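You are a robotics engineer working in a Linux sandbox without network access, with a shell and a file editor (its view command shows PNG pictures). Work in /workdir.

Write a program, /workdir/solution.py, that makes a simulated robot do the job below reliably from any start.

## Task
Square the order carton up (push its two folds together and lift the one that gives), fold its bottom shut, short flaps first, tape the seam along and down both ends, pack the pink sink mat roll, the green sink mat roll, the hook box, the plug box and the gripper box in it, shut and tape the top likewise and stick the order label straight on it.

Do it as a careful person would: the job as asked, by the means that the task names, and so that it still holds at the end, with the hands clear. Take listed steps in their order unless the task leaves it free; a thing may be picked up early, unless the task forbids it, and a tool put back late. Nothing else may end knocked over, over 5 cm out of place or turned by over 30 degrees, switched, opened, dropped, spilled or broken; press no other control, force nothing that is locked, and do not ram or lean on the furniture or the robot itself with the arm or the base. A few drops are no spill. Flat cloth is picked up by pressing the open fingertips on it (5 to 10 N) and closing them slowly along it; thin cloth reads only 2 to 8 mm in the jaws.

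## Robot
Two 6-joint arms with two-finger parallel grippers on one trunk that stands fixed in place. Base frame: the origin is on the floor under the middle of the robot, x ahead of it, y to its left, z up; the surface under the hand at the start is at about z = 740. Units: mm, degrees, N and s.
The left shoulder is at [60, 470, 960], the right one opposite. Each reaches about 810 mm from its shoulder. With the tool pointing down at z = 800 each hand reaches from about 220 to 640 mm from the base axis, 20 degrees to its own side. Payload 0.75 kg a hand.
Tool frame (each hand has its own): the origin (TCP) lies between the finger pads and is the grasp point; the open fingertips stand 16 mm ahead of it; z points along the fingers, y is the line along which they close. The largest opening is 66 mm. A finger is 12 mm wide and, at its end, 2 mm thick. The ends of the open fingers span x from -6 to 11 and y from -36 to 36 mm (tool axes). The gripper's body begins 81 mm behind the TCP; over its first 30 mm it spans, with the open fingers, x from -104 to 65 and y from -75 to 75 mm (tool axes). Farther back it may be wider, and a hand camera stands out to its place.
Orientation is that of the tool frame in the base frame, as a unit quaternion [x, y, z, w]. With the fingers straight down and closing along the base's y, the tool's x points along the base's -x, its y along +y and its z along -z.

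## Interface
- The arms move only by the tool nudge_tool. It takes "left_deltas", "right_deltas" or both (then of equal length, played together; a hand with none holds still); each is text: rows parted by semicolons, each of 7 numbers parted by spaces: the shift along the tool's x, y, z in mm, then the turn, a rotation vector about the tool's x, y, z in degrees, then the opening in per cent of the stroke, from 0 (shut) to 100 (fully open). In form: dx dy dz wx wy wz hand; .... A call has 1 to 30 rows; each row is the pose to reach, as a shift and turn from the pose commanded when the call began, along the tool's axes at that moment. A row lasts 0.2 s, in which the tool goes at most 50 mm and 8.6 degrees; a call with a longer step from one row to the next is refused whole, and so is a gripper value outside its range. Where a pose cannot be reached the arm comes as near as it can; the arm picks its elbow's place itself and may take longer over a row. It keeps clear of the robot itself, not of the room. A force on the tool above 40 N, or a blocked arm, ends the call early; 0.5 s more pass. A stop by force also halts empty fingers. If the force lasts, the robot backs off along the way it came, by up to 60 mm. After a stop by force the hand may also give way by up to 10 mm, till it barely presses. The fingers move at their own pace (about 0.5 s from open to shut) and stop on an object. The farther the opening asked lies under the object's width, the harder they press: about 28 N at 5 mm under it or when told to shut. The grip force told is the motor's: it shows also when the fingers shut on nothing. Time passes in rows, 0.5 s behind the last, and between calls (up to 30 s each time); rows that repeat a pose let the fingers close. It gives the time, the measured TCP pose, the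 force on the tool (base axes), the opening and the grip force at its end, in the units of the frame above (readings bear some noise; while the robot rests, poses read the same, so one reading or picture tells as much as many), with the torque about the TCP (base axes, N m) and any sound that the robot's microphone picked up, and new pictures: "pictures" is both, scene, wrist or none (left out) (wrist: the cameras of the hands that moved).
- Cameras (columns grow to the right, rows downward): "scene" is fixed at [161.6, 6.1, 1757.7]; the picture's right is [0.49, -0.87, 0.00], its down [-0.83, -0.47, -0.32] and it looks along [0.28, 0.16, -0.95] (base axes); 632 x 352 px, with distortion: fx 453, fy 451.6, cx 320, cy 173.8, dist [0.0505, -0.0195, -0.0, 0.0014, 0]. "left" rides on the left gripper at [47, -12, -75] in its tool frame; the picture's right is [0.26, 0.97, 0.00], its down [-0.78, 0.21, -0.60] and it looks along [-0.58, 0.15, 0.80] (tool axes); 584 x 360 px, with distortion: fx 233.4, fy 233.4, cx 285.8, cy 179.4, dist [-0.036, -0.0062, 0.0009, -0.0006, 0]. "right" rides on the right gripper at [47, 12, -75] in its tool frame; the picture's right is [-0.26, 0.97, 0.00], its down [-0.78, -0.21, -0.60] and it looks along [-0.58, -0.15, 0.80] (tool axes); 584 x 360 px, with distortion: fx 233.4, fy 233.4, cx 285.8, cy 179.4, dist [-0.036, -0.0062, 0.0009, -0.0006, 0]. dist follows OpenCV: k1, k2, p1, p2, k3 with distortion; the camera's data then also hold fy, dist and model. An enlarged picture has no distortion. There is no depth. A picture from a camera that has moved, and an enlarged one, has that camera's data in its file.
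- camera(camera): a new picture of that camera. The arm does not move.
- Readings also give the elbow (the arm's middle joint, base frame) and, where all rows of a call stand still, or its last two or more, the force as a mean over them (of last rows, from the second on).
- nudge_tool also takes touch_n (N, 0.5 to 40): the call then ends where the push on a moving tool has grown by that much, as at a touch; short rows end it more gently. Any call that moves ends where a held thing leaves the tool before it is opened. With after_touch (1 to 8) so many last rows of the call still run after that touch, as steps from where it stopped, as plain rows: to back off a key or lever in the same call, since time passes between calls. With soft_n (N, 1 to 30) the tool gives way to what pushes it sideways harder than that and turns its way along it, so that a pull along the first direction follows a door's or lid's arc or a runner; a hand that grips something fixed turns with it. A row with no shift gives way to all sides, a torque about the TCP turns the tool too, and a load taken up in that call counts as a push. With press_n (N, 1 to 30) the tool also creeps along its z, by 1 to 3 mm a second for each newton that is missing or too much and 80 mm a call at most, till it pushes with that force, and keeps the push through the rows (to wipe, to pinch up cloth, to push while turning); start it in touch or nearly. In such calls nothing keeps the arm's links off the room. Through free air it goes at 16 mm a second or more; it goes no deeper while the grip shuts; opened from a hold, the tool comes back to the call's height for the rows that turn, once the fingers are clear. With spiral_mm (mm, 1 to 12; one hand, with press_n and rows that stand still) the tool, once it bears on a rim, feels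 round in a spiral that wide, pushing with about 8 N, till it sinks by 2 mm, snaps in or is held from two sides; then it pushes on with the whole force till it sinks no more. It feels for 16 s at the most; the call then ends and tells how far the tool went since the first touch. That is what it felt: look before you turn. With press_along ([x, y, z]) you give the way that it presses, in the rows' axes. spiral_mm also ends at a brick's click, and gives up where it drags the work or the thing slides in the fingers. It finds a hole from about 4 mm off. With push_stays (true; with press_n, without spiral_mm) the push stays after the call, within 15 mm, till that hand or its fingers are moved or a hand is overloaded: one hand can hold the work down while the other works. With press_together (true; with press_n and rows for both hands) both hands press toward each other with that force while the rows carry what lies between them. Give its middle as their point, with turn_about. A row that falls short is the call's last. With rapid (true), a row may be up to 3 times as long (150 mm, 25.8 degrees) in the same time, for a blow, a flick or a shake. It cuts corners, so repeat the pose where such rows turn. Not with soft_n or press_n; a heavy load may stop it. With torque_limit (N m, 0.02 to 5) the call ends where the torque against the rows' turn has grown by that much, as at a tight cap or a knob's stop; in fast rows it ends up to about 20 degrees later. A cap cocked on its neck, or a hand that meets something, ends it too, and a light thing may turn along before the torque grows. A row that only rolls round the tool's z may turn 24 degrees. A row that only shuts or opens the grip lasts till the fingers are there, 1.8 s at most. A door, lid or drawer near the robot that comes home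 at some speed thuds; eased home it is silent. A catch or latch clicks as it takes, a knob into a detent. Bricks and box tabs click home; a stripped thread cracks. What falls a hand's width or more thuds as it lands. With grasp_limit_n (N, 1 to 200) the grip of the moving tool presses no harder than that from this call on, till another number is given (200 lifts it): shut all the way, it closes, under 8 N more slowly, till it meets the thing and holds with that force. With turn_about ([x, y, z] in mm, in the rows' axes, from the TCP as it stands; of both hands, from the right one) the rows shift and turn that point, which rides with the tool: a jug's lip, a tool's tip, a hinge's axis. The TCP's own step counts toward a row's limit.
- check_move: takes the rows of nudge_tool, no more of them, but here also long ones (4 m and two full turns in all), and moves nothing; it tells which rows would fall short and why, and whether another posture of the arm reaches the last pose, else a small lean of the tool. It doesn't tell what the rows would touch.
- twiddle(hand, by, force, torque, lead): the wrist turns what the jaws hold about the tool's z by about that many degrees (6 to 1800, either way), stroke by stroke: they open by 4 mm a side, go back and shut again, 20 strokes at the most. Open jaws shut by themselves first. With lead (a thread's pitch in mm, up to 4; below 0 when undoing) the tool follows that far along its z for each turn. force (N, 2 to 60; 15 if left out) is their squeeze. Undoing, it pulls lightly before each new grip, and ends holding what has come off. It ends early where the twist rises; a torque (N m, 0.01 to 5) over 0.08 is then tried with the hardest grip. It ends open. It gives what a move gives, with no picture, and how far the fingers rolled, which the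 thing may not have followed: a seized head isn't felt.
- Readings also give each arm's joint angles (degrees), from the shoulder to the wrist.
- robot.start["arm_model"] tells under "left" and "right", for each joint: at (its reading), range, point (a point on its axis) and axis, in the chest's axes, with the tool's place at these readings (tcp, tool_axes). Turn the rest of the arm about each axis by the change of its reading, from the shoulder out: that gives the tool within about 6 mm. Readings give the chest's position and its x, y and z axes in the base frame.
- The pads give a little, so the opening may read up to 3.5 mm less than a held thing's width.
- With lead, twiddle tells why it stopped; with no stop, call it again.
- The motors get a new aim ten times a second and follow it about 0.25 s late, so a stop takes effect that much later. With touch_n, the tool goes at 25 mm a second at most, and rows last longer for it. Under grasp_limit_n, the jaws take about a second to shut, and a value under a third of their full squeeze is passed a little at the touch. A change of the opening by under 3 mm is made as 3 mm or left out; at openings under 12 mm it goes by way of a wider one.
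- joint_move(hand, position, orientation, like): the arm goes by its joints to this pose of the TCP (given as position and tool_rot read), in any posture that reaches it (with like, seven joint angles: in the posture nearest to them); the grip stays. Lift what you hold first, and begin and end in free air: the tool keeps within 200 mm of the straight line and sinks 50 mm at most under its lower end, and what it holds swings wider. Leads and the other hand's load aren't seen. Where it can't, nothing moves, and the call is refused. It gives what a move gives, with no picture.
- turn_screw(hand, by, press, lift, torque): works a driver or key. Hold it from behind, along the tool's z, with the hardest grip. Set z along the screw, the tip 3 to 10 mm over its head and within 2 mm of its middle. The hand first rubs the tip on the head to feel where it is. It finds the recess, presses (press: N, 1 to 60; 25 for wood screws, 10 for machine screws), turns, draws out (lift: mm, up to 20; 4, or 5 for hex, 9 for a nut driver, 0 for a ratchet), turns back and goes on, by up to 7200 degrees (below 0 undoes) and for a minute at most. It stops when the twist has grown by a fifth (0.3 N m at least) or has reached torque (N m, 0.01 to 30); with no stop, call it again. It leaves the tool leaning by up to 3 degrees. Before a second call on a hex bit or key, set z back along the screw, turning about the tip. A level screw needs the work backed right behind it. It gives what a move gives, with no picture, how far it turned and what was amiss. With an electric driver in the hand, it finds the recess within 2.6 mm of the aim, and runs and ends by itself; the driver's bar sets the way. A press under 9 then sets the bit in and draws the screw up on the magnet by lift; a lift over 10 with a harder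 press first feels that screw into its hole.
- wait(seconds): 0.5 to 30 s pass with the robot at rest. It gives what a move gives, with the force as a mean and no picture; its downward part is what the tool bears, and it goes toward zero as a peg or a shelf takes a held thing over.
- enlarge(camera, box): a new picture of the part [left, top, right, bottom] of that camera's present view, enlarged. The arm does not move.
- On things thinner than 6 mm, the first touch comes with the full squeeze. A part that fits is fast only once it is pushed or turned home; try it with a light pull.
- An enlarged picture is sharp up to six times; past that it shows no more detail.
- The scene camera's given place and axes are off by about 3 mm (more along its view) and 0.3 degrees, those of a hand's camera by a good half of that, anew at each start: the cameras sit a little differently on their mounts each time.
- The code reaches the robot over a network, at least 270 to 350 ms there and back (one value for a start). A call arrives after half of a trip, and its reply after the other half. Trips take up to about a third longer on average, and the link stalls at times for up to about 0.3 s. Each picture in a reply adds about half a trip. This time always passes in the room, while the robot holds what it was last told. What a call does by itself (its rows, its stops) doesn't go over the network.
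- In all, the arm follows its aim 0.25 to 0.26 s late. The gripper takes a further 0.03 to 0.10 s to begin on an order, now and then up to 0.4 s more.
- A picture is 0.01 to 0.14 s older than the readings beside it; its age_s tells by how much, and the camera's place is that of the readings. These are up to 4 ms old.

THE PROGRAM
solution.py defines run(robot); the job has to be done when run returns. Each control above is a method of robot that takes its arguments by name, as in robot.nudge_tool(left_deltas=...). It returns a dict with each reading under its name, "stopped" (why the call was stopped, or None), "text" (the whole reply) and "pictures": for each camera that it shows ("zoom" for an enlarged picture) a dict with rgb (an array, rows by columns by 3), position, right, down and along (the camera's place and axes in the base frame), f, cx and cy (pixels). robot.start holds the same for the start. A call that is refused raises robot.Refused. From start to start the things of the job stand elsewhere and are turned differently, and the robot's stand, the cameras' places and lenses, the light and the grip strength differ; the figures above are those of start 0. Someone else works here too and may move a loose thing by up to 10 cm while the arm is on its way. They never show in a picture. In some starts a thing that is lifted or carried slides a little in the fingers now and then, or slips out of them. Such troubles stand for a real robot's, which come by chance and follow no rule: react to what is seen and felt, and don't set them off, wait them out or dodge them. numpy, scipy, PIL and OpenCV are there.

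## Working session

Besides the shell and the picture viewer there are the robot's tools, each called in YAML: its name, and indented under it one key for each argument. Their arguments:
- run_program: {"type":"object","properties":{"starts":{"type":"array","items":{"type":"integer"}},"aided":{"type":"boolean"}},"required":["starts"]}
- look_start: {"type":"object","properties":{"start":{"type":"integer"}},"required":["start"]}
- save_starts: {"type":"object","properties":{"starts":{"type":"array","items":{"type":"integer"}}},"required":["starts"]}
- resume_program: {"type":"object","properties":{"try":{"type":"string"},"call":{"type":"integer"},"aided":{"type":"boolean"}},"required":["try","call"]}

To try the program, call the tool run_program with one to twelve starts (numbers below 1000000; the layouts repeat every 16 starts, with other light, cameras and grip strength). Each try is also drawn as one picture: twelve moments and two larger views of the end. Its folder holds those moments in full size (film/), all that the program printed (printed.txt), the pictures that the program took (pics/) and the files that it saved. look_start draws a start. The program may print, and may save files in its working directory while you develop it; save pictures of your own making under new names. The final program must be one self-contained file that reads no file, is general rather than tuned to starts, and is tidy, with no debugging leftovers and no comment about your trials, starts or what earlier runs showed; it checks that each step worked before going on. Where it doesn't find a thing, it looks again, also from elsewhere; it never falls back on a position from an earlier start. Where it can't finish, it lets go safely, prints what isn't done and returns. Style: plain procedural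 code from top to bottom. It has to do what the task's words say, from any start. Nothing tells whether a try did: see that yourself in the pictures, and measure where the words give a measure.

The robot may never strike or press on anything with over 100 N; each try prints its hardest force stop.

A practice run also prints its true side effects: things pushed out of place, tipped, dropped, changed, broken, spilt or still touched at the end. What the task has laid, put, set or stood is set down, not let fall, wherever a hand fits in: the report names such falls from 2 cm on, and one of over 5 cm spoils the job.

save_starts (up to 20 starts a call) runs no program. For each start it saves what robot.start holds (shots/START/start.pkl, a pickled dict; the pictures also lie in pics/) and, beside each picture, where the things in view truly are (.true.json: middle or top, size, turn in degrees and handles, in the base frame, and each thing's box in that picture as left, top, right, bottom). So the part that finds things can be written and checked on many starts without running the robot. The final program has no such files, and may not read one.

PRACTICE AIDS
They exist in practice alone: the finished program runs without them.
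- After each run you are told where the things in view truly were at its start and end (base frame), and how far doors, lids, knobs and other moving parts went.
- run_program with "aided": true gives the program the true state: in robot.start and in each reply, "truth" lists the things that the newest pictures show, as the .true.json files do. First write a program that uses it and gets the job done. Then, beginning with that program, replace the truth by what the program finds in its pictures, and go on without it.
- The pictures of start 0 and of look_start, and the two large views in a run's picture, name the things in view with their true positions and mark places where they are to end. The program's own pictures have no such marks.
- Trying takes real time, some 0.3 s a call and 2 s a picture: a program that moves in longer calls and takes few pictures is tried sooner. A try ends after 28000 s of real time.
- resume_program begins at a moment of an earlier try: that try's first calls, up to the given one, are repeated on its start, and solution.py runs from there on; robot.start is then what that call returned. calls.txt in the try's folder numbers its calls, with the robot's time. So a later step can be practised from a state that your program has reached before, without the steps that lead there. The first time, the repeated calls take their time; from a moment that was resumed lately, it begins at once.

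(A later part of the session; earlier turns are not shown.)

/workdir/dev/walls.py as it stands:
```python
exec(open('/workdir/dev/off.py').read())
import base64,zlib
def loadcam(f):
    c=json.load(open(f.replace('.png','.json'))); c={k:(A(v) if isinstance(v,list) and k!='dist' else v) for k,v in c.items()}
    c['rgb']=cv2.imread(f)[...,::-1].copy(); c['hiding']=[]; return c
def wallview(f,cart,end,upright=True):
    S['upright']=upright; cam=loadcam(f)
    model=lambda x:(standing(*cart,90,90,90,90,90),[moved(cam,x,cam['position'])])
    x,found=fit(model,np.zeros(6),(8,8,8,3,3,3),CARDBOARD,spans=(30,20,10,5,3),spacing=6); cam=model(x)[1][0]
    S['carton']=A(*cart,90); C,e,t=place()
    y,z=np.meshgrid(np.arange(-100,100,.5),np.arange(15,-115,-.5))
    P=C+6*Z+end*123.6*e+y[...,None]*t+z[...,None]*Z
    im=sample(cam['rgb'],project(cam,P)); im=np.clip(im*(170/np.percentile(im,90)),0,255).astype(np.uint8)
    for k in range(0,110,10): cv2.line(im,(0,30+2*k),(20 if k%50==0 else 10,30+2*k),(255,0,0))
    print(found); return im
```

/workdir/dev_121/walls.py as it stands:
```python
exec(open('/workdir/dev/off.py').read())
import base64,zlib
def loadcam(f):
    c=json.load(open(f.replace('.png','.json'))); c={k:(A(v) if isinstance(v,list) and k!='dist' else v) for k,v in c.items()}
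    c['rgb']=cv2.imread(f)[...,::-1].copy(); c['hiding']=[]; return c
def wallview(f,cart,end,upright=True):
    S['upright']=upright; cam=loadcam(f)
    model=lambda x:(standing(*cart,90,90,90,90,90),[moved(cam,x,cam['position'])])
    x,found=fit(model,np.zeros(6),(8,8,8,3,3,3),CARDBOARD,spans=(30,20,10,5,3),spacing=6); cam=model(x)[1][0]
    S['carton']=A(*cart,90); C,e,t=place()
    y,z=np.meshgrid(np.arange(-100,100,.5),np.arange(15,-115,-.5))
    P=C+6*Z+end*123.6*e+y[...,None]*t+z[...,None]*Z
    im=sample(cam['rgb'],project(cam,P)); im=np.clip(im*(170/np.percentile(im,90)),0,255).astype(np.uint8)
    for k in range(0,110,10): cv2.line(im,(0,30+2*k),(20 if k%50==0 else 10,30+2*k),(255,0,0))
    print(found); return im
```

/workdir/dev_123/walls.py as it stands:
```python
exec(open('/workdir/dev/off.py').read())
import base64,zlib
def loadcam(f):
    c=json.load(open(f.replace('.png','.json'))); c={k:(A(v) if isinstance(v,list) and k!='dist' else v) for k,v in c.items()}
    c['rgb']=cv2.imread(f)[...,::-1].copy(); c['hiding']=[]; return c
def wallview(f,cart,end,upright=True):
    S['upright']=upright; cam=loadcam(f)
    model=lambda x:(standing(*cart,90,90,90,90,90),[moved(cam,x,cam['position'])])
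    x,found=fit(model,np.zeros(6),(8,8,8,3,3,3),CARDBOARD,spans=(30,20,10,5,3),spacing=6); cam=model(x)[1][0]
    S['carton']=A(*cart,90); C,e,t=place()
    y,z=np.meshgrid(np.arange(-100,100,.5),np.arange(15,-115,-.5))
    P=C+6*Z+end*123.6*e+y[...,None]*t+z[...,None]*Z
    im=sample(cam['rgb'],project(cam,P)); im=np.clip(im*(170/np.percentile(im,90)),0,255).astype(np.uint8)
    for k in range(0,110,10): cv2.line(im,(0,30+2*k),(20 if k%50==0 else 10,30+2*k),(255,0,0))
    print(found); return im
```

run_program:
  starts: [145,146,148,149,150,153,157,163]
  aided: true

```text
start 145: the program ran to its end; ended at 247 s after 98 calls; force stops 0; side effects: none; picture: runs/129_start145/film.png
truly, at the start (base frame, mm): sink mat roll middle [464.0, 300.0, 760.0], turned -169.0 degrees; order carton inside top [351.0, 92.0, 828.0], turned -93.0 degrees; sink mat roll middle [427.0, 418.0, 760.0], turned 2.0 degrees; hook box middle [350.0, -241.0, 757.0], turned -23.0 degrees; plug box middle [447.0, -239.0, 757.0], turned -1.0 degrees; gripper box middle [533.0, -232.0, 755.0], turned 5.0 degrees; order label middle [646.0, 315.0, 815.0], turned -77.0 degrees; order carton back bottom flap middle [294.0, -76.0, 752.0], turned to 0.0 degrees (shut 90.0, open 0.0); order carton back wall middle [388.0, -80.0, 752.0], turned to 178.0 degrees (shut 90.0, open 0.0); order carton left bottom flap middle [308.0, 129.0, 749.0], turned to 0.0 degrees (shut 90.0, open 0.0); order carton left wall middle [397.0, 125.0, 749.0], turned to 2.0 degrees (shut 90.0, open 0.0); order carton front bottom flap middle [302.0, 94.0, 742.0], turned to 0.0 degrees (shut 90.0, open 0.0); order carton left top flap middle [487.0, 121.0, 749.0], turned to 0.0 degrees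 (shut 90.0, open 0.0); order carton back top flap middle [482.0, -84.0, 752.0], turned to 0.0 degrees (shut 90.0, open 0.0); order carton front top flap middle [490.0, 86.0, 742.0], turned to 0.0 degrees (shut 90.0, open 0.0); stock tape roll middle [430.0, 530.0, 764.0], turned -90.0 degrees
truly, at the end (base frame, mm): order carton middle [402.0, 75.0, 876.0], turned 180.0 degrees; sink mat roll middle [464.0, 300.0, 760.0], turned -169.0 degrees; order carton inside top [401.0, -11.0, 921.0], turned 180.0 degrees; sink mat roll middle [427.0, 418.0, 760.0], turned 2.0 degrees; hook box middle [350.0, -241.0, 757.0], turned -23.0 degrees; plug box middle [447.0, -239.0, 757.0], turned -1.0 degrees; gripper box middle [533.0, -232.0, 755.0], turned 5.0 degrees; order label middle [646.0, 315.0, 815.0], turned -77.0 degrees; door lever middle [139.0, 672.0, 1021.0], turned to -0.0 degrees (shut 0.0, open 40.0); stock tape roll middle [430.0, 530.0, 764.0], turned -90.0 degrees; red tape gun middle [454.0, -369.0, 769.0], turned -5.0 degrees; order carton front bottom flap middle [402.0, 75.0, 970.0], turned to 0.6 degrees (shut 90.0, open 0.0); order carton back bottom flap middle [392.0, -98.0, 970.0], turned to 0.0 degrees (shut 90.0, open 0.0)
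truly, parts that move: order carton back bottom flap turns from 90 (shut) to 0 (open) degrees: 0 at the start, -2.8 to 0.6 on the way, 0 at the end; order carton back wall turns from 90 (shut) to 0 (open) degrees: 178 at the start, 45 to 178 on the way, 93.2 at the end; order carton left bottom flap turns from 90 (shut) to 0 (open) degrees: 0 at the start, 0 to 0 on the way, 0 at the end; order carton left wall turns from 90 (shut) to 0 (open) degrees: 2 at the start, 2 to 135 on the way, 86.8 at the end; order carton front bottom flap turns from 90 (shut) to 0 (open) degrees: 0 at the start, 0 to 0.6 on the way, 0.6 at the end; order carton left top flap turns from 90 (shut) to 0 (open) degrees: 0 at the start, 0 to 0 on the way, -0 at the end; order carton back top flap turns from 90 (shut) to 0 (open) degrees: 0 at the start, -0.8 to 0.2 on the way, -0.8 at the end; order carton front top flap turns from 90 (shut) to 0 (open) degrees: 0 at the start, 0 to 0 on the way, 0 at the end
bend 117 L[457,113,895] R[440,-43,897] | order =[440,-13,742],-93 back w=[444,77,890],58 left w=[447,154,815],122 right =[436,-89,817],122
bend 136 L[452,148,870] R[447,-4,869] | order =[438,-10,742],-92 back w=[441,110,865],45 left w=[443,172,802],135 right =[436,-71,805],135
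eased L[446,59,955] R[452,-168,900] | order =[440,-16,742],-92 right =[436,-139,829],89 back w=[440,-18,915],91 left w=[443,105,829],89
square [440.1, -15.5, -1.7, 89.2]
stood [397.2, -10.7, -0.3, 86.9, -0.0, 0.8, 0.5, 0.5]

start 146: the program ran to its end; ended at 236 s after 100 calls; force stops 0; side effects: none; picture: runs/129_start146/film.png
truly, at the start (base frame, mm): sink mat roll middle [400.0, 328.0, 760.0], turned 179.0 degrees; order carton inside top [395.0, 120.0, 828.0], turned -90.0 degrees; sink mat roll middle [410.0, 385.0, 760.0], turned 0.0 degrees; hook box middle [345.0, -230.0, 757.0], turned 0.0 degrees; plug box middle [440.0, -230.0, 757.0], turned 0.0 degrees; gripper box middle [518.0, -221.0, 755.0], turned 173.0 degrees; order label middle [620.0, 330.0, 815.0], turned -90.0 degrees; order carton left bottom flap middle [350.0, 155.0, 749.0], turned to 0.0 degrees (shut 90.0, open 0.0); order carton left wall middle [440.0, 155.0, 749.0], turned to 2.0 degrees (shut 90.0, open 0.0); order carton front bottom flap middle [346.0, 120.0, 742.0], turned to 0.0 degrees (shut 90.0, open 0.0); order carton left top flap middle [530.0, 155.0, 749.0], turned to 0.0 degrees (shut 90.0, open 0.0); order carton front top flap middle [534.0, 120.0, 742.0], turned to 0.0 degrees (shut 90.0, open 0.0); order carton back bottom flap middle [346.0, -50.0, 752.0], turned to 0.0 degrees (shut 90.0, open 0.0); label feeder middle [646.0, 330.0, 777.0], turned -90.0 degrees; order carton back wall middle [440.0, -50.0, 752.0], turned to 178.0 degrees (shut 90.0, open 0.0); stock tape roll middle [430.0, 530.0, 764.0], turned -90.0 degrees
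truly, at the end (base frame, mm): order carton middle [402.0, 74.0, 876.0], turned 180.0 degrees; sink mat roll middle [400.0, 328.0, 760.0], turned 179.0 degrees; order carton inside top [402.0, -13.0, 921.0], turned 180.0 degrees; sink mat roll middle [410.0, 385.0, 760.0], turned 0.0 degrees; hook box middle [345.0, -230.0, 757.0], turned 0.0 degrees; plug box middle [440.0, -230.0, 757.0], turned 0.0 degrees; gripper box middle [518.0, -221.0, 755.0], turned 173.0 degrees; order label middle [620.0, 330.0, 815.0], turned -90.0 degrees; door lever middle [139.0, 672.0, 1021.0], turned to -0.0 degrees (shut 0.0, open 40.0); stock tape roll middle [430.0, 530.0, 764.0], turned -90.0 degrees; order carton front bottom flap middle [402.0, 74.0, 970.0], turned to 0.5 degrees (shut 90.0, open 0.0); red tape gun middle [459.0, -358.0, 769.0], turned 5.0 degrees; order carton back bottom flap middle [393.0, -99.0, 970.0], turned to 0.0 degrees (shut 90.0, open 0.0)
truly, parts that move: order carton left bottom flap turns from 90 (shut) to 0 (open) degrees: 0 at the start, 0 to 0 on the way, 0 at the end; order carton left wall turns from 90 (shut) to 0 (open) degrees: 2 at the start, 2 to 135 on the way, 86.9 at the end; order carton front bottom flap turns from 90 (shut) to 0 (open) degrees: 0 at the start, 0 to 0.5 on the way, 0.5 at the end; order carton left top flap turns from 90 (shut) to 0 (open) degrees: 0 at the start, 0 to 0 on the way, 0 at the end; order carton front top flap turns from 90 (shut) to 0 (open) degrees: 0 at the start, 0 to 0 on the way, 0 at the end; order carton back bottom flap turns from 90 (shut) to 0 (open) degrees: 0 at the start, -2.9 to 1.2 on the way, 0 at the end; order carton back wall turns from 90 (shut) to 0 (open) degrees: 178 at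 the start, 45 to 178 on the way, 93.1 at the end; door lever turns from 0 (shut) to 40 (open) degrees: -0 at the start, -0 to -0 on the way, -0 at the end
bend 117 L[459,114,896] R[440,-47,893] | order =[437,-16,743],-91 back w=[440,74,890],58 right =[437,-92,817],122 left w=[440,151,815],122
bend 136 L[454,148,872] R[449,-4,871] | order =[440,-13,742],-90 back w=[441,108,865],45 left w=[441,169,802],135 right =[439,-74,805],135
eased L[445,59,953] R[449,-169,897] | order =[441,-18,742],-90 right =[441,-140,829],89 back w=[441,-19,915],91 left w=[441,103,829],89
square [442.5, -17.0, -0.2, 89.6]
stood [399.7, -11.2, -0.2, 87.0, -0.8, 0.6, 1.0, 0.1]

start 148: the program ran to its end; ended at 233 s after 98 calls; force stops 0; side effects: none; picture: runs/129_start148/film.png
truly, at the start (base frame, mm): sink mat roll middle [410.0, 310.0, 760.0], turned 0.0 degrees; order carton inside top [395.0, 120.0, 828.0], turned -90.0 degrees; sink mat roll middle [446.0, 405.0, 760.0], turned 162.0 degrees; hook box middle [345.0, -230.0, 757.0], turned 0.0 degrees; plug box middle [460.0, -238.0, 757.0], turned 88.0 degrees; gripper box middle [547.0, -227.0, 755.0], turned -174.0 degrees; order label middle [620.0, 330.0, 815.0], turned -90.0 degrees; order carton back bottom flap middle [346.0, -50.0, 752.0], turned to 0.0 degrees (shut 90.0, open 0.0); order carton back wall middle [440.0, -50.0, 752.0], turned to 178.0 degrees (shut 90.0, open 0.0); order carton back top flap middle [534.0, -50.0, 752.0], turned to 0.0 degrees (shut 90.0, open 0.0); order carton front bottom flap middle [346.0, 120.0, 742.0], turned to 0.0 degrees (shut 90.0, open 0.0); order carton left bottom flap middle [350.0, 155.0, 749.0], turned to 0.0 degrees (shut 90.0, open 0.0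); order carton left wall middle [440.0, 155.0, 749.0], turned to 2.0 degrees (shut 90.0, open 0.0); order carton front top flap middle [534.0, 120.0, 742.0], turned to 0.0 degrees (shut 90.0, open 0.0); order carton left top flap middle [530.0, 155.0, 749.0], turned to 0.0 degrees (shut 90.0, open 0.0); red tape gun middle [459.0, -358.0, 769.0], turned 5.0 degrees
truly, at the end (base frame, mm): order carton middle [408.0, 70.0, 876.0], turned 179.0 degrees; sink mat roll middle [410.0, 310.0, 760.0], turned 0.0 degrees; order carton inside top [407.0, -16.0, 921.0], turned 179.0 degrees; sink mat roll middle [446.0, 405.0, 760.0], turned 162.0 degrees; hook box middle [345.0, -230.0, 757.0], turned 0.0 degrees; plug box middle [460.0, -238.0, 757.0], turned 88.0 degrees; gripper box middle [547.0, -227.0, 755.0], turned -174.0 degrees; order label middle [620.0, 330.0, 815.0], turned -90.0 degrees; door lever middle [139.0, 672.0, 1021.0], turned to -0.0 degrees (shut 0.0, open 40.0); stock tape roll middle [430.0, 530.0, 764.0], turned -90.0 degrees; order carton front bottom flap middle [408.0, 70.0, 970.0], turned to 0.2 degrees (shut 90.0, open 0.0); red tape gun middle [459.0, -358.0, 769.0], turned 5.0 degrees; order carton back bottom flap middle [395.0, -102.0, 970.0], turned to 0.3 degrees (shut 90.0, open 0.0)
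truly, parts that move: order carton back bottom flap turns from 90 (shut) to 0 (open) degrees: 0 at the start, -2.9 to 0.3 on the way, 0.3 at the end; order carton back wall turns from 90 (shut) to 0 (open) degrees: 178 at the start, 45 to 178 on the way, 93.4 at the end; order carton back top flap turns from 90 (shut) to 0 (open) degrees: 0 at the start, 0 to 0.1 on the way, -0 at the end; order carton front bottom flap turns from 90 (shut) to 0 (open) degrees: 0 at the start, 0 to 0.2 on the way, 0.2 at the end; order carton left bottom flap turns from 90 (shut) to 0 (open) degrees: 0 at the start, 0 to 0 on the way, 0 at the end; order carton left wall turns from 90 (shut) to 0 (open) degrees: 2 at the start, 2 to 135 on the way, 86.6 at the end; order carton front top flap turns from 90 (shut) to 0 (open) degrees: 0 at the start, 0 to 0.2 on the way, 0.2 at the end; order carton left top flap turns from 90 (shut) to 0 (open) degrees: 0 at the start, 0 to 0 on the way, 0 at the end
bend 117 L[457,115,896] R[441,-43,898] | order =[448,-11,742],-90 back w=[448,77,890],59 left w=[448,155,815],121 right =[449,-88,817],121
bend 136 L[452,150,871] R[448,-4,870] | order =[448,-11,742],-89 back w=[445,110,865],45 left w=[444,171,802],135 right =[449,-72,806],135
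eased L[446,58,954] R[453,-168,900] | order =[450,-15,742],-89 right =[453,-140,829],88 back w=[450,-20,915],92 left w=[447,104,829],88
square [446.7, -13.8, 1.7, 88.1]
stood [398.9, -12.4, -1.0, 86.8, 0.0, 0.1, 1.4, 0.1]

start 149: the program ran to its end; ended at 255 s after 98 calls; force stops 0; side effects: none; picture: runs/129_start149/film.png
truly, at the start (base frame, mm): order carton middle [401.0, 109.0, 742.0], turned -85.0 degrees; sink mat roll middle [510.0, 293.0, 760.0], turned -5.0 degrees; order carton inside top [356.0, 105.0, 828.0], turned -85.0 degrees; sink mat roll middle [503.0, 373.0, 760.0], turned 5.0 degrees; hook box middle [347.0, -226.0, 757.0], turned 8.0 degrees; plug box middle [450.0, -229.0, 757.0], turned 22.0 degrees; gripper box middle [541.0, -266.0, 755.0], turned 25.0 degrees; order label middle [687.0, 328.0, 815.0], turned -90.0 degrees; order carton left top flap middle [487.0, 151.0, 749.0], turned to 0.0 degrees (shut 90.0, open 0.0); order carton left wall middle [398.0, 144.0, 749.0], turned to 2.0 degrees (shut 90.0, open 0.0); order carton front top flap middle [494.0, 117.0, 742.0], turned to 0.0 degrees (shut 90.0, open 0.0); order carton left bottom flap middle [308.0, 136.0, 749.0], turned to 0.0 degrees (shut 90.0, open 0.0); order carton back bottom flap middle [321.0, -68.0, 752.0], turned to 0.0 degrees (shut 90.0, open 0.0); order carton right bottom flap middle [328.0, -103.0, 745.0], turned to -0.0 degrees (shut 90.0, open 0.0); stock tape roll middle [430.0, 530.0, 764.0], turned -90.0 degrees; order carton front bottom flap middle [307.0, 101.0, 742.0], turned to 0.0 degrees (shut 90.0, open 0.0)
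truly, at the end (base frame, mm): order carton middle [402.0, 71.0, 876.0], turned 179.0 degrees; sink mat roll middle [512.0, 311.0, 760.0], turned -5.0 degrees; order carton inside top [401.0, -16.0, 921.0], turned 179.0 degrees; sink mat roll middle [503.0, 373.0, 760.0], turned 5.0 degrees; hook box middle [346.0, -226.0, 757.0], turned 8.0 degrees; plug box middle [450.0, -229.0, 757.0], turned 22.0 degrees; gripper box middle [541.0, -266.0, 755.0], turned 25.0 degrees; order label middle [687.0, 328.0, 815.0], turned -90.0 degrees; stock tape roll middle [430.0, 530.0, 764.0], turned -90.0 degrees; order carton front bottom flap middle [402.0, 70.0, 970.0], turned to 0.6 degrees (shut 90.0, open 0.0)
truly, parts that move: order carton left top flap turns from 90 (shut) to 0 (open) degrees: 0 at the start, 0 to 0 on the way, -0 at the end; order carton left wall turns from 90 (shut) to 0 (open) degrees: 2 at the start, 2 to 135 on the way, 87.5 at the end; order carton front top flap turns from 90 (shut) to 0 (open) degrees: 0 at the start, 0 to 0.1 on the way, 0.1 at the end; order carton left bottom flap turns from 90 (shut) to 0 (open) degrees: 0 at the start, 0 to 0 on the way, 0 at the end; order carton back bottom flap turns from 90 (shut) to 0 (open) degrees: 0 at the start, -2.8 to 1.2 on the way, -0.3 at the end; order carton right bottom flap turns from 90 (shut) to 0 (open) degrees: -0 at the start, -0 to -0 on the way, -0 at the end; order carton front bottom flap turns from 90 (shut) to 0 (open) degrees: 0 at the start, 0 to 0.6 on the way, 0.6 at the end; order carton back wall turns from 90 (shut) to 0 (open) degrees: 178 at the start, 45 to 178 on the way, 92.5 at the end
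bend 117 L[459,116,897] R[438,-44,895] | order =[435,-16,742],-92 back w=[439,73,890],58 right =[432,-93,817],122 left w=[442,150,815],122
bend 136 L[453,149,871] R[448,-5,869] | order =[434,-16,742],-91 back w=[436,104,865],45 left w=[437,165,802],135 right =[433,-77,805],135
eased L[446,60,952] R[448,-166,899] | order =[436,-20,742],-90 right =[435,-142,829],90 back w=[436,-21,915],90 left w=[436,102,829],90
square [437.4, -17.7, 0.3, 91.4]
stood [398.4, -14.1, -0.3, 87.3, -0.4, -0.4, -0.9, 0.0]

start 150: the program ran to its end; ended at 221 s after 89 calls; force stops 0; side effects: none; picture: runs/129_start150/film.png
truly, at the start (base frame, mm): order carton middle [440.0, 120.0, 742.0], turned -90.0 degrees; sink mat roll middle [372.0, 313.0, 760.0], turned -173.0 degrees; order carton inside top [395.0, 120.0, 828.0], turned -90.0 degrees; sink mat roll middle [410.0, 385.0, 760.0], turned 0.0 degrees; hook box middle [345.0, -230.0, 757.0], turned 0.0 degrees; plug box middle [440.0, -230.0, 757.0], turned 0.0 degrees; gripper box middle [530.0, -230.0, 755.0], turned 0.0 degrees; order label middle [620.0, 330.0, 815.0], turned -90.0 degrees; order carton back bottom flap middle [346.0, -50.0, 752.0], turned to 0.0 degrees (shut 90.0, open 0.0); order carton back wall middle [440.0, -50.0, 752.0], turned to 178.0 degrees (shut 90.0, open 0.0); order carton left wall middle [440.0, 155.0, 749.0], turned to 2.0 degrees (shut 90.0, open 0.0); order carton left bottom flap middle [350.0, 155.0, 749.0], turned to 0.0 degrees (shut 90.0, open 0.0); stock tape roll middle [430.0, 530.0, 764.0], turned -90.0 degrees; order carton back top flap middle [534.0, -50.0, 752.0], turned to 0.0 degrees (shut 90.0, open 0.0); order carton left top flap middle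 [530.0, 155.0, 749.0], turned to 0.0 degrees (shut 90.0, open 0.0); label feeder middle [646.0, 330.0, 777.0], turned -90.0 degrees
truly, at the end (base frame, mm): order carton middle [411.0, 73.0, 876.0], turned -179.0 degrees; sink mat roll middle [372.0, 313.0, 760.0], turned -173.0 degrees; order carton inside top [412.0, -14.0, 921.0], turned -179.0 degrees; sink mat roll middle [410.0, 385.0, 760.0], turned 0.0 degrees; hook box middle [345.0, -230.0, 757.0], turned 0.0 degrees; plug box middle [440.0, -230.0, 757.0], turned 0.0 degrees; gripper box middle [530.0, -230.0, 755.0], turned 0.0 degrees; order label middle [620.0, 330.0, 815.0], turned -90.0 degrees; door lever middle [139.0, 672.0, 1021.0], turned to -0.0 degrees (shut 0.0, open 40.0); stock tape roll middle [430.0, 530.0, 764.0], turned -90.0 degrees; red tape gun middle [458.0, -358.0, 769.0], turned 5.0 degrees; order carton front bottom flap middle [411.0, 73.0, 970.0], turned to 0.6 degrees (shut 90.0, open 0.0); order carton back bottom flap middle [386.0, -99.0, 970.0], turned to -0.1 degrees (shut 90.0, open 0.0)
truly, parts that move: order carton back bottom flap turns from 90 (shut) to 0 (open) degrees: 0 at the start, -2.8 to 0.2 on the way, -0.1 at the end; order carton back wall turns from 90 (shut) to 0 (open) degrees: 178 at the start, 45 to 178 on the way, 99.6 at the end; order carton left wall turns from 90 (shut) to 0 (open) degrees: 2 at the start, 2 to 135 on the way, 80.4 at the end; order carton left bottom flap turns from 90 (shut) to 0 (open) degrees: 0 at the start, 0 to 0 on the way, 0 at the end; order carton back top flap turns from 90 (shut) to 0 (open) degrees: 0 at the start, -0.8 to 0.1 on the way, -0.8 at the end; order carton left top flap turns from 90 (shut)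 to 0 (open) degrees: 0 at the start, 0 to 0 on the way, -0 at the end; door lever turns from 0 (shut) to 40 (open) degrees: -0 at the start, -0 to -0 on the way, -0 at the end; order carton front top flap turns from 90 (shut) to 0 (open) degrees: 0 at the start, 0 to 0 on the way, 0 at the end
bend 117 L[451,115,898] R[434,-43,898] | order =[433,-6,742],-90 back w=[434,78,893],60 right =[433,-85,818],120 left w=[434,158,817],120
bend 136 L[444,149,870] R[441,-4,870] | order =[433,-10,742],-88 back w=[429,110,865],45 left w=[427,171,802],135 right =[436,-71,805],135
eased L[439,61,954] R[445,-167,912] | order =[434,-17,742],-88 right =[439,-151,827],81 back w=[435,-43,913],99 left w=[429,92,828],81
square [433.5, -29.8, 1.7, 82.0]
stood [398.4, -14.2, 0.6, 80.7, -0.0, 0.4, 0.7, 0.6]

start 153: the program ran to its end; ended at 248 s after 98 calls; force stops 0; side effects: none; picture: runs/129_start153/film.png
truly, at the start (base frame, mm): order carton middle [440.0, 120.0, 742.0], turned -90.0 degrees; sink mat roll middle [410.0, 310.0, 760.0], turned 0.0 degrees; order carton inside top [395.0, 120.0, 828.0], turned -90.0 degrees; sink mat roll middle [410.0, 385.0, 760.0], turned 0.0 degrees; hook box middle [323.0, -220.0, 757.0], turned -175.0 degrees; plug box middle [440.0, -230.0, 757.0], turned 0.0 degrees; gripper box middle [530.0, -230.0, 755.0], turned 0.0 degrees; order label middle [620.0, 330.0, 815.0], turned -90.0 degrees; stock tape roll middle [430.0, 530.0, 764.0], turned -90.0 degrees; order carton back bottom flap middle [346.0, -50.0, 752.0], turned to 0.0 degrees (shut 90.0, open 0.0); label feeder middle [646.0, 330.0, 777.0], turned -90.0 degrees; order carton left wall middle [440.0, 155.0, 749.0], turned to 2.0 degrees (shut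 90.0, open 0.0); order carton back wall middle [440.0, -50.0, 752.0], turned to 178.0 degrees (shut 90.0, open 0.0); order carton left top flap middle [530.0, 155.0, 749.0], turned to 0.0 degrees (shut 90.0, open 0.0); order carton left bottom flap middle [350.0, 155.0, 749.0], turned to 0.0 degrees (shut 90.0, open 0.0); order carton front bottom flap middle [346.0, 120.0, 742.0], turned to 0.0 degrees (shut 90.0, open 0.0)
truly, at the end (base frame, mm): order carton middle [415.0, 72.0, 876.0], turned -180.0 degrees; sink mat roll middle [410.0, 310.0, 760.0], turned 0.0 degrees; order carton inside top [416.0, -14.0, 921.0], turned -180.0 degrees; sink mat roll middle [410.0, 385.0, 760.0], turned 0.0 degrees; hook box middle [323.0, -220.0, 757.0], turned -175.0 degrees; plug box middle [440.0, -232.0, 757.0], turned 1.0 degrees; gripper box middle [530.0, -230.0, 755.0], turned 0.0 degrees; order label middle [620.0, 330.0, 815.0], turned -90.0 degrees; stock tape roll middle [430.0, 530.0, 764.0], turned -90.0 degrees; order carton front bottom flap middle [415.0, 72.0, 970.0], turned to 0.7 degrees (shut 90.0, open 0.0); red tape gun middle [458.0, -358.0, 769.0], turned 5.0 degrees; order carton back bottom flap middle [395.0, -100.0, 970.0], turned to 0.2 degrees (shut 90.0, open 0.0)
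truly, parts that move: order carton back bottom flap turns from 90 (shut) to 0 (open) degrees: 0 at the start, -2.9 to 2.5 on the way, 0.2 at the end; order carton left wall turns from 90 (shut) to 0 (open) degrees: 2 at the start, 2 to 135 on the way, 83 at the end; order carton back wall turns from 90 (shut) to 0 (open) degrees: 178 at the start, 45 to 178 on the way, 97 at the end; order carton left top flap turns from 90 (shut) to 0 (open) degrees: 0 at the start, 0 to 0 on the way, 0 at the end; order carton left bottom flap turns from 90 (shut) to 0 (open) degrees: 0 at the start, 0 to 0 on the way, 0 at the end; order carton front bottom flap turns from 90 (shut) to 0 (open) degrees: 0 at the start, 0 to 0.7 on the way, 0.7 at the end; order carton front top flap turns from 90 (shut) to 0 (open) degrees: 0 at the start, 0 to 0 on the way, 0 at the end; order carton back top flap turns from 90 (shut) to 0 (open) degrees: 0 at the start, 0 to 0.1 on the way, 0.1 at the end
bend 117 L[456,114,892] R[441,-45,891] | order =[443,-22,742],-90 back w=[442,73,887],56 left w=[441,147,813],124 right =[444,-96,815],124
bend 136 L[453,149,871] R[452,-4,873] | order =[446,-17,742],-88 back w=[441,103,865],45 left w=[439,164,802],135 right =[449,-78,805],135
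eased L[447,59,953] R[456,-166,915] | order =[444,-29,742],-87 right =[450,-159,828],84 back w=[445,-46,915],96 left w=[439,84,828],84
square [438.8, -35.3, 2.4, 83.1]
stood [399.4, -9.6, 0.0, 83.3, 0.5, 0.1, 0.1, 0.4]

start 157: the program ran to its end; ended at 227 s after 90 calls; force stops 0; side effects: none; picture: runs/129_start157/film.png
truly, at the start (base frame, mm): sink mat roll middle [410.0, 310.0, 760.0], turned 0.0 degrees; order carton inside top [395.0, 120.0, 828.0], turned -90.0 degrees; sink mat roll middle [410.0, 385.0, 760.0], turned 0.0 degrees; hook box middle [345.0, -230.0, 757.0], turned 0.0 degrees; plug box middle [440.0, -230.0, 757.0], turned 0.0 degrees; gripper box middle [530.0, -230.0, 755.0], turned 0.0 degrees; order label middle [620.0, 330.0, 815.0], turned -90.0 degrees; order carton back bottom flap middle [346.0, -50.0, 752.0], turned to 0.0 degrees (shut 90.0, open 0.0); order carton back wall middle [440.0, -50.0, 752.0], turned to 178.0 degrees (shut 90.0, open 0.0); order carton back top flap middle [534.0, -50.0, 752.0], turned to 0.0 degrees (shut 90.0, open 0.0); order carton front bottom flap middle [346.0, 120.0, 742.0], turned to 0.0 degrees (shut 90.0, open 0.0); order carton left bottom flap middle [350.0, 155.0, 749.0], turned to 0.0 degrees (shut 90.0, open 0.0); order carton left wall middle [440.0, 155.0, 749.0], turned to 2.0 degrees (shut 90.0, open 0.0); order carton front top flap middle [534.0, 120.0, 742.0], turned to 0.0 degrees (shut 90.0, open 0.0); order carton left top flap middle [530.0, 155.0, 749.0], turned to 0.0 degrees (shut 90.0, open 0.0); stock tape roll middle [430.0, 530.0, 764.0], turned -90.0 degrees
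truly, at the end (base frame, mm): order carton middle [406.0, 74.0, 876.0], turned 180.0 degrees; sink mat roll middle [410.0, 310.0, 760.0], turned 0.0 degrees; order carton inside top [405.0, -12.0, 921.0], turned 180.0 degrees; sink mat roll middle [410.0, 385.0, 760.0], turned 0.0 degrees; hook box middle [345.0, -230.0, 757.0], turned 0.0 degrees; plug box middle [440.0, -230.0, 757.0], turned 0.0 degrees; gripper box middle [530.0, -230.0, 755.0], turned 0.0 degrees; order label middle [620.0, 330.0, 815.0], turned -90.0 degrees; door lever middle [139.0, 672.0, 1021.0], turned to -0.0 degrees (shut 0.0, open 40.0); stock tape roll middle [430.0, 530.0, 764.0], turned -90.0 degrees; order carton front bottom flap middle [406.0, 74.0, 970.0], turned to 0.3 degrees (shut 90.0, open 0.0); red tape gun middle [459.0, -358.0, 769.0], turned 5.0 degrees; order carton back bottom flap middle [398.0, -100.0, 970.0], turned to -0.5 degrees (shut 90.0, open 0.0)
truly, parts that move: order carton back bottom flap turns from 90 (shut) to 0 (open) degrees: 0 at the start, -3 to 0.9 on the way, -0.5 at the end; order carton back wall turns from 90 (shut) to 0 (open) degrees: 178 at the start, 45 to 178 on the way, 92.5 at the end; order carton back top flap turns from 90 (shut) to 0 (open) degrees: 0 at the start, 0 to 0.1 on the way, 0.1 at the end; order carton front bottom flap turns from 90 (shut) to 0 (open) degrees: 0 at the start, 0 to 0.3 on the way, 0.3 at the end; order carton left bottom flap turns from 90 (shut) to 0 (open) degrees: 0 at the start, 0 to 0 on the way, -0 at the end; order carton left wall turns from 90 (shut) to 0 (open) degrees: 2 at the start, 2 to 135 on the way, 87.5 at the end; order carton front top flap turns from 90 (shut) to 0 (open) degrees: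 0 at the start, 0 to 0 on the way, 0 at the end; order carton left top flap turns from 90 (shut) to 0 (open) degrees: 0 at the start, 0 to 0 on the way, -0 at the end
bend 117 L[451,115,896] R[433,-42,896] | order =[435,-9,742],-91 back w=[436,82,889],58 right =[434,-85,817],122 left w=[436,158,815],122
bend 136 L[446,149,872] R[443,-4,869] | order =[434,-7,742],-89 back w=[432,113,865],45 left w=[431,175,802],135 right =[435,-68,805],135
eased L[438,59,953] R[444,-167,897] | order =[435,-10,742],-89 right =[438,-133,829],90 back w=[435,-11,915],90 left w=[433,111,829],90
square [437.1, -10.2, 1.2, 89.6]
stood [404.3, -12.0, -0.5, 87.6, -0.6, 0.6, 1.1, -0.4]

start 163: the program ran to its end; ended at 236 s after 99 calls; force stops 0; side effects: none; picture: runs/129_start163/film.png
truly, at the start (base frame, mm): order carton middle [440.0, 120.0, 742.0], turned -90.0 degrees; sink mat roll middle [410.0, 310.0, 760.0], turned 0.0 degrees; order carton inside top [395.0, 120.0, 828.0], turned -90.0 degrees; sink mat roll middle [410.0, 385.0, 760.0], turned 0.0 degrees; hook box middle [295.0, -224.0, 757.0], turned 79.0 degrees; plug box middle [440.0, -230.0, 757.0], turned 0.0 degrees; gripper box middle [561.0, -235.0, 755.0], turned -12.0 degrees; order label middle [620.0, 330.0, 815.0], turned -90.0 degrees; order carton left wall middle [440.0, 155.0, 749.0], turned to 2.0 degrees (shut 90.0, open 0.0); order carton left top flap middle [530.0, 155.0, 749.0], turned to 0.0 degrees (shut 90.0, open 0.0); order carton left bottom flap middle [350.0, 155.0, 749.0], turned to 0.0 degrees (shut 90.0, open 0.0); label feeder middle [646.0, 330.0, 777.0], turned -90.0 degrees; order carton front top flap middle [534.0, 120.0, 742.0], turned to 0.0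 degrees (shut 90.0, open 0.0); order carton front bottom flap middle [346.0, 120.0, 742.0], turned to 0.0 degrees (shut 90.0, open 0.0); stock tape roll middle [430.0, 530.0, 764.0], turned -90.0 degrees; order carton back bottom flap middle [346.0, -50.0, 752.0], turned to 0.0 degrees (shut 90.0, open 0.0)
truly, at the end (base frame, mm): order carton middle [407.0, 71.0, 876.0], turned 179.0 degrees; sink mat roll middle [410.0, 310.0, 760.0], turned 0.0 degrees; order carton inside top [406.0, -16.0, 921.0], turned 179.0 degrees; sink mat roll middle [410.0, 385.0, 760.0], turned 0.0 degrees; hook box middle [295.0, -224.0, 757.0], turned 79.0 degrees; plug box middle [440.0, -230.0, 757.0], turned 0.0 degrees; gripper box middle [561.0, -235.0, 755.0], turned -12.0 degrees; order label middle [620.0, 330.0, 815.0], turned -90.0 degrees; stock tape roll middle [430.0, 530.0, 764.0], turned -90.0 degrees; order carton front bottom flap middle [407.0, 70.0, 970.0], turned to 0.8 degrees (shut 90.0, open 0.0); red tape gun middle [458.0, -358.0, 769.0], turned 5.0 degrees; order carton back bottom flap middle [395.0, -102.0, 970.0], turned to -0.0 degrees (shut 90.0, open 0.0)
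truly, parts that move: order carton left wall turns from 90 (shut) to 0 (open) degrees: 2 at the start, 2 to 135 on the way, 86.5 at the end; order carton left top flap turns from 90 (shut) to 0 (open) degrees: 0 at the start, 0 to 0 on the way, 0 at the end; order carton left bottom flap turns from 90 (shut) to 0 (open) degrees: 0 at the start, 0 to 0 on the way, 0 at the end; order carton front top flap turns from 90 (shut) to 0 (open) degrees: 0 at the start, 0 to 0 on the way, 0 at the end; order carton front bottom flap turns from 90 (shut) to 0 (open) degrees: 0 at the start, 0 to 0.8 on the way, 0.8 at the end; order carton back bottom flap turns from 90 (shut) to 0 (open) degrees: 0 at the start, -2.8 to 1 on the way, -0 at the end; order carton back top flap turns from 90 (shut) to 0 (open) degrees: 0 at the start, -0.2 to 0.1 on the way, -0.2 at the end; order carton back wall turns from 90 (shut) to 0 (open) degrees: 178 at the start, 45 to 178 on the way, 93.5 at the end
bend 117 L[456,116,896] R[435,-43,897] | order =[441,-11,742],-91 back w=[443,79,890],58 left w=[444,155,815],122 right =[439,-88,817],122
bend 136 L[452,150,870] R[444,-3,870] | order =[438,-10,743],-91 back w=[441,112,865],45 left w=[443,173,802],135 right =[437,-70,807],135
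eased L[444,58,954] R[442,-168,899] | order =[440,-12,742],-91 right =[438,-136,829],88 back w=[440,-17,915],92 left w=[442,108,829],88
square [439.1, -11.8, -1.1, 88.1]
stood [400.2, -13.9, -0.4, 86.5, -1.7, -0.3, 0.0, 0.2]
```

```bash
cd /workdir && python3 mk.py && cp solution.py final_130.py && rm -rf dev_130 && cp -r dev dev_130 && diff final_123.py final_130.py; cat runs/123_start152/printed.txt; python3 /tmp/walls.py 123 152 154; cat dev/tape.py | sed -n '/^def tape()/,$p'
```

```text
undefined set()
unused top ['run'] []
2035 lines; 0 long
991c991
<         shift = min(WIDTH * (1 - cos(angle)), S['carton'][1] + 93)
---
>         shift = min(WIDTH * (1 - cos(angle)), S['carton'][1] + 81)
1000a1001,1004
>     def on_top(angle, off=0):
>         """Pressing on the upper wall keeps a stiff carton from sliding away."""
>         return at_fold('left', fold - WIDTH * cos(angle) - 100, WIDTH * sin(angle) + 3 * BOARD + off, 22)
> 
1005,1009c1009,1017
<     go('left', at_fold('left', fold + 175, 150, 36))
<     for angle in (120, 128, 135):
<         go('right', on_wall(angle), step=8, give=8)
<     bear('right')
<     go('right', *[on_wall(angle, 3) for angle in range(128, 70, -8)], step=6, give=0)
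---
>     go('left', at_fold('left', fold + 175, 150, 36), at_fold('left', fold + 150, 220, 25), on_top(116, 35), fix=1)
>     for h in HANDS:
>         bear(h, A(0, -3, 5))
>     for angle in (117, 124, 130, 134, 136):
>         move(step=8, give=8, left=[on_top(angle)], right=[on_wall(angle - 3)])
>     for h in HANDS:
>         bear(h)
>     move(step=6, give=0, left=[on_top(128), on_top(120, 3), on_top(112, 15), on_top(104, 35)],
>          right=[on_wall(angle, 3) for angle in range(124, 70, -8)])
1013c1021,1022
<     shear = measure(lying, A(*(A(x, y, 0) + turn(Z, yaw) @ Y * (fold - LENGTH / 2))[:2], yaw, 90), (15, 30, 5, 20))[3]
---
>     middle = A(x, y, 0) + turn(Z, yaw) @ Y * (fold - LENGTH / 2 - 20)
>     shear = measure(lying, A(*middle[:2], yaw, 86), (15, 30, 5, 20))[3]
Done: find the carton.
Done: square the carton up.
Done: stand it bottom up.
Done: shut and tape the bottom.
Done: turn the carton over.
Done: pack the goods.
Done: shut and tape the top.
Done: stick the label on.
152 10
154 6
def tape():
    """Tape the seam and both ends in two overlapping strips; the left hand is holding the flaps down."""
    for depth in (52, 52, 52, 52, 34, 34, 34, 34):
        try:
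            take_gun()
            tape_half()
        except Trouble:
            leave_gun()
            park('right')
            continue
        try:
            put_gun_back()
        except Trouble as trouble:
            print(f'The tape gun is not back in its place, as {trouble}.')
            park('right')
        near, far = taped(depth)
        if near and far:
            turn_carton(0)
            return
        _, e, _ = turn_carton(165 if far else -15)
        flat = tip(on_seam(15, 0, 0), frame(sin(30) * e - cos(30) * Z, -e), 100)
        go('left', *swing('left', up(flat, 60)), step=45)
        press_down(flat, 15)
    raise Trouble('the tape does not cover the seam and both ends')
```

View /tmp/walls.png

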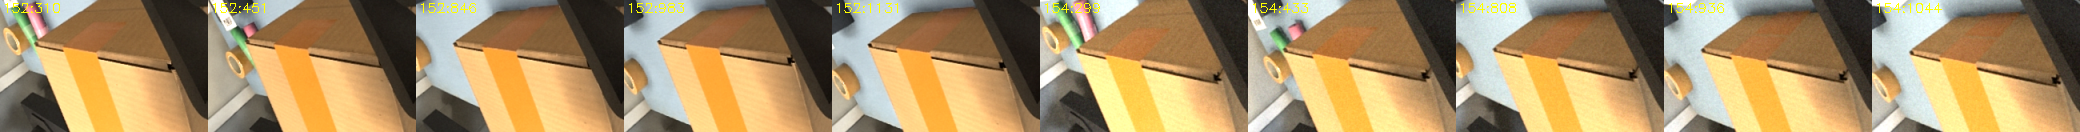

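```bash
cd /workdir && cat /tmp/walls.py; sed -n '/^def tape_shows/,/^def tape()/p;/^def taped/,/^def tape()/p' dev/tape.py | head -120; grep -n "^def " dev/tape.py; ls runs/123_start152/pics | grep -v json | awk -F_ '{print $2}' | sort | uniq -c
```

```text
import sys,cv2,numpy as np,glob,json,os
run=sys.argv[1]; ks=sys.argv[2:]
rows=[]
for k in ks:
    fs=sorted(glob.glob(f'runs/{run}_start{k}/pics/*_right.json'),key=lambda f:int(os.path.basename(f).split('_')[0]))
    ims=[]
    for f in fs:
        j=json.load(open(f)); p=j['position']; a=j['along']
        if p[0]>550 and -240<p[1]<-100 and abs(a[0])<0.25 and a[1]>0.7 and -0.7<a[2]<-0.48 and p[2]<1060:
            im=cv2.imread(f[:-5]+'.png')
            if im[215:250,270:300].mean((0,1))[1]<0.5*im[215:250,270:300].mean((0,1))[2] or im[20:80,240:300].mean((0,1))[1]<60: continue
            im=np.clip(im[195:360,215:475]*1.7,0,255).astype(np.uint8)
            im=cv2.resize(im,None,fx=0.8,fy=0.8,interpolation=cv2.INTER_AREA)
            cv2.putText(im,k+':'+os.path.basename(f).split('_')[0],(2,12),0,0.45,(0,255,255),1)
            ims.append(im)
    print(k,len(ims))
    rows.append(ims)
rows=[(r+[np.zeros_like(rows[0][0])]*5)[:5] for r in rows]; rows=[rows[i]+rows[i+1] for i in range(0,len(rows),2)]
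n=max(map(len,rows))
out=np.vstack([np.hstack(r+[np.zeros_like(rows[0][0])]*(n-len(r))) for r in rows])
cv2.imwrite('/tmp/walls.png',out)
def tape_shows(cam, spots):
    """At each (x, z) on the seam: how much redder it is there than to either side; glare counts too."""
    across = np.r_[-44:-31, -15:16, 32:45]
    colours = sample(cam['rgb'], project(cam, [[on_seam(x, y, z) for y in across] for x, z in spots]))
    board = np.median(np.hstack([colours[:, :13], colours[:, -13:]]), 1)
    more = (np.median(colours[:, 13:-13], 1) - board) / board[:, :1]
    return np.maximum(more[:, 0] - more[:, 1], more.min(1) / 2)


def taped(depth):
def taped(depth):
    """Whether tape shows on the seam's near half, and whether on its far half and this far down the far wall."""
    """Whether tape shows on the seam's near half, and whether on its far half and this far down the far wall."""
    look([90] * 4)
    look([90] * 4)
    cam = view('scene', on_seam(0, 0, 0), 150)
    cam = view('scene', on_seam(0, 0, 0), 150)
    near, far = (tape_shows(cam, [(end * x, 0) for x in range(10, 111, 20)]) for end in (-1, 1))
    near, far = (tape_shows(cam, [(end * x, 0) for x in range(10, 111, 20)]) for end in (-1, 1))
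    stand = on_seam(207, -76, 33), turn(Z, S['carton'][2]) @ frame(A(0.46, 0.53, -0.71), A(0.87, -0.4, 0.27)), 100
    stand = on_seam(207, -76, 33), turn(Z, S['carton'][2]) @ frame(A(0.46, 0.53, -0.71), A(0.87, -0.4, 0.27)), 100
    go('right', *swing('right', up(stand, 70)), stand, step=40, hold=1)
    go('right', *swing('right', up(stand, 70)), stand, step=40, hold=1)
    cam = view('right')
    cam = view('right')
    go('right', up(stand, 70))
    go('right', up(stand, 70))
    park('right')
    park('right')
    error, _ = fit(lambda x: (S['panels'], [moved(cam, x, cam['position'])]), np.zeros(6), (3, 3, 3, 1, 1, 1),
    error, _ = fit(lambda x: (S['panels'], [moved(cam, x, cam['position'])]), np.zeros(6), (3, 3, 3, 1, 1, 1),
                   CARDBOARD, spans=(20, 10, 5, 3), spacing=6)
                   CARDBOARD, spans=(20, 10, 5, 3), spacing=6)
    cam = moved(cam, error, cam['position'])
    cam = moved(cam, error, cam['position'])
    WALL(cam, on_seam(LENGTH / 2 + BOARD, 0, 0), place()[2])
    WALL(cam, on_seam(LENGTH / 2 + BOARD, 0, 0), place()[2])
    wall = tape_shows(cam, [(LENGTH / 2 + BOARD, z) for z in np.arange(-depth, -10, 0.7)])
    wall = tape_shows(cam, [(LENGTH / 2 + BOARD, z) for z in np.arange(-depth, -10, 0.7)])
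    wall = np.convolve(wall, np.ones(3) / 3, 'valid')
    wall = np.convolve(wall, np.ones(3) / 3, 'valid')
    T('note', 'tape', i0(100 * near), i0(100 * far), i0(100 * wall[::6]), round(wall.min() / np.median(wall), 2))
    T('note', 'tape', i0(100 * near), i0(100 * far), i0(100 * wall[::6]), round(wall.min() / np.median(wall), 2))
    return near.min() > 0.04, far.min() > 0.04 and wall.min() > max(0.04, 0.6 * np.median(wall))
    return near.min() > 0.04, far.min() > 0.04 and wall.min() > max(0.04, 0.6 * np.median(wall))




def turn_carton(goal):
def turn_carton(goal):
    """Turn the shut carton to this yaw, stroke by stroke, with two opposite corners between the open fingers."""
    """Turn the shut carton to this yaw, stroke by stroke, with two opposite corners between the open fingers."""
    def home(yaw):
    def home(yaw):
        return A(*spot()[:2], hinge_height() + 6) + (0 if S['upright'] else 24 * abs(sin(yaw))) * X - 10 * X
        return A(*spot()[:2], hinge_height() + 6) + (0 if S['upright'] else 24 * abs(sin(yaw))) * X - 10 * X


    def stroke(corner):
    def stroke(corner):
        """How far the left hand can take this corner round."""
        """How far the left hand can take this corner round."""
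        bearing = wrap(yaw + np.degrees(np.arctan2(corner[1] * WIDTH, corner[0] * LENGTH)))
        bearing = wrap(yaw + np.degrees(np.arctan2(corner[1] * WIDTH, corner[0] * LENGTH)))
        return round(np.clip(goal - yaw, 28 - bearing, 145 - bearing)) * (28 <= bearing <= 160), bearing
        return round(np.clip(goal - yaw, 28 - bearing, 145 - bearing)) * (28 <= bearing <= 160), bearing


    def cage(more, off=0, high=0):
    def cage(more, off=0, high=0):
        M, centre, out = turn(Z, yaw + more), home(yaw + more) + (start - home(yaw)) * (1 - more / by), {}
        M, centre, out = turn(Z, yaw + more), home(yaw + more) + (start - home(yaw)) * (1 - more / by), {}
        for h, side in SIDE.items():
        for h, side in SIDE.items():
            outward, way = side * M @ unit(corner), unit(A(0.25, -0.35 * side, -0.9))
            outward, way = side * M @ unit(corner), unit(A(0.25, -0.35 * side, -0.9))
            point = centre + side * M @ (corner * A(LENGTH / 2 + BOARD, WIDTH / 2 + BOARD, 0)) + (off - 13) * outward
            point = centre + side * M @ (corner * A(LENGTH / 2 + BOARD, WIDTH / 2 + BOARD, 0)) + (off - 13) * outward
            out[h] = tip(point + 33 * way + high * Z, frame(way, outward), 100)
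            out[h] = tip(point + 33 * way + high * Z, frame(way, outward), 100)
        return out
        return out


    def carry(*cages, **how):
    def carry(*cages, **how):
        move(**{h: [c[h] for c in cages] for h in HANDS}, **how)
        move(**{h: [c[h] for c in cages] for h in HANDS}, **how)


    slack = 3
    slack = 3
    for tolerance in (4, 4, 4, 4, 6, 8, 10):
    for tolerance in (4, 4, 4, 4, 6, 8, 10):
        start, yaw = on_seam(0, 0, 0), S['carton'][2]
        start, yaw = on_seam(0, 0, 0), S['carton'][2]
        if abs(goal - yaw) < tolerance:
        if abs(goal - yaw) < tolerance:
            S['carton'][2] = wrap(yaw, 180)
            S['carton'][2] = wrap(yaw, 180)
            return place()
            return place()
        corner = max(A([1, 1, 0], [-1, 1, 0], [-1, -1, 0], [1, -1, 0]), key=lambda c: (abs(stroke(c)[0]), stroke(c)[1]))
        corner = max(A([1, 1, 0], [-1, 1, 0], [-1, -1, 0], [1, -1, 0]), key=lambda c: (abs(stroke(c)[0]), stroke(c)[1]))
        by = stroke(corner)[0]
        by = stroke(corner)[0]
        move(step=45, **{h: swing(h, w) for h, w in cage(0, 41, 72).items()})
        move(step=45, **{h: swing(h, w) for h, w in cage(0, 41, 72).items()})
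        carry(cage(0, 41), step=20, fix=1)
        carry(cage(0, 41), step=20, fix=1)
        carry(cage(0), step=8, give=0)
        carry(cage(0), step=8, give=0)
        T('caged', pic=True)
        T('caged', pic=True)
        angles = np.linspace(0, by + slack * np.sign(by), abs(by) // 8 + 2)[1:]
        angles = np.linspace(0, by + slack * np.sign(by), abs(by) // 8 + 2)[1:]
        carry(*map(cage, angles), cage(by), step=10, deg=4, give=0)
        carry(*map(cage, angles), cage(by), step=10, deg=4, give=0)
        T('spun', pic=True)
11:def gun_in_hand(seat):
17:def gun_pose(roller, axes, *opening):
22:def roller():
27:def gun_parts(centre, axes):
34:def gun_solids(seat, p, R):
39:def gun_tint(rgb):
43:def holds_gun():
47:def see_grasp():
63:def follow_carton(cams):
74:def see_gun():
90:def gun_rolled(place, angle, *opening):
99:def gun_upright(lean, e=X):
104:def gun_beside():
112:def roll_gun(place, angles):
126:def release_gun():
140:def gun_resting(rest, place):
147:def gun_handle(place, aside=0):
152:def see_rest():
188:def hook_gun(rest, place):
204:def right_gun(rest, place, astray):
232:def lay_gun_flat():
245:def grasp_gun():
260:def sits_well():
265:def take_gun():
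288:def put_gun_back():
313:def leave_gun():
326:def on_seam(x, y, z):
332:def gun_at(x, y, z, lean):
341:def roll(x, y, z, lean, press=(0, 0, 0), step=6):
356:def rips():
363:def face_wall(y, z):
377:def tape_wall():
395:def tape_seam(stops):
411:def press_down(flat, newtons):
419:def rock_off():
429:def tape_half():
452:def tape_shows(cam, spots):
461:def taped(depth):
481:def turn_carton(goal):
525:def tape():
     77 left.png
    172 right.png
      2 scene.png
    168 zoom.png
```

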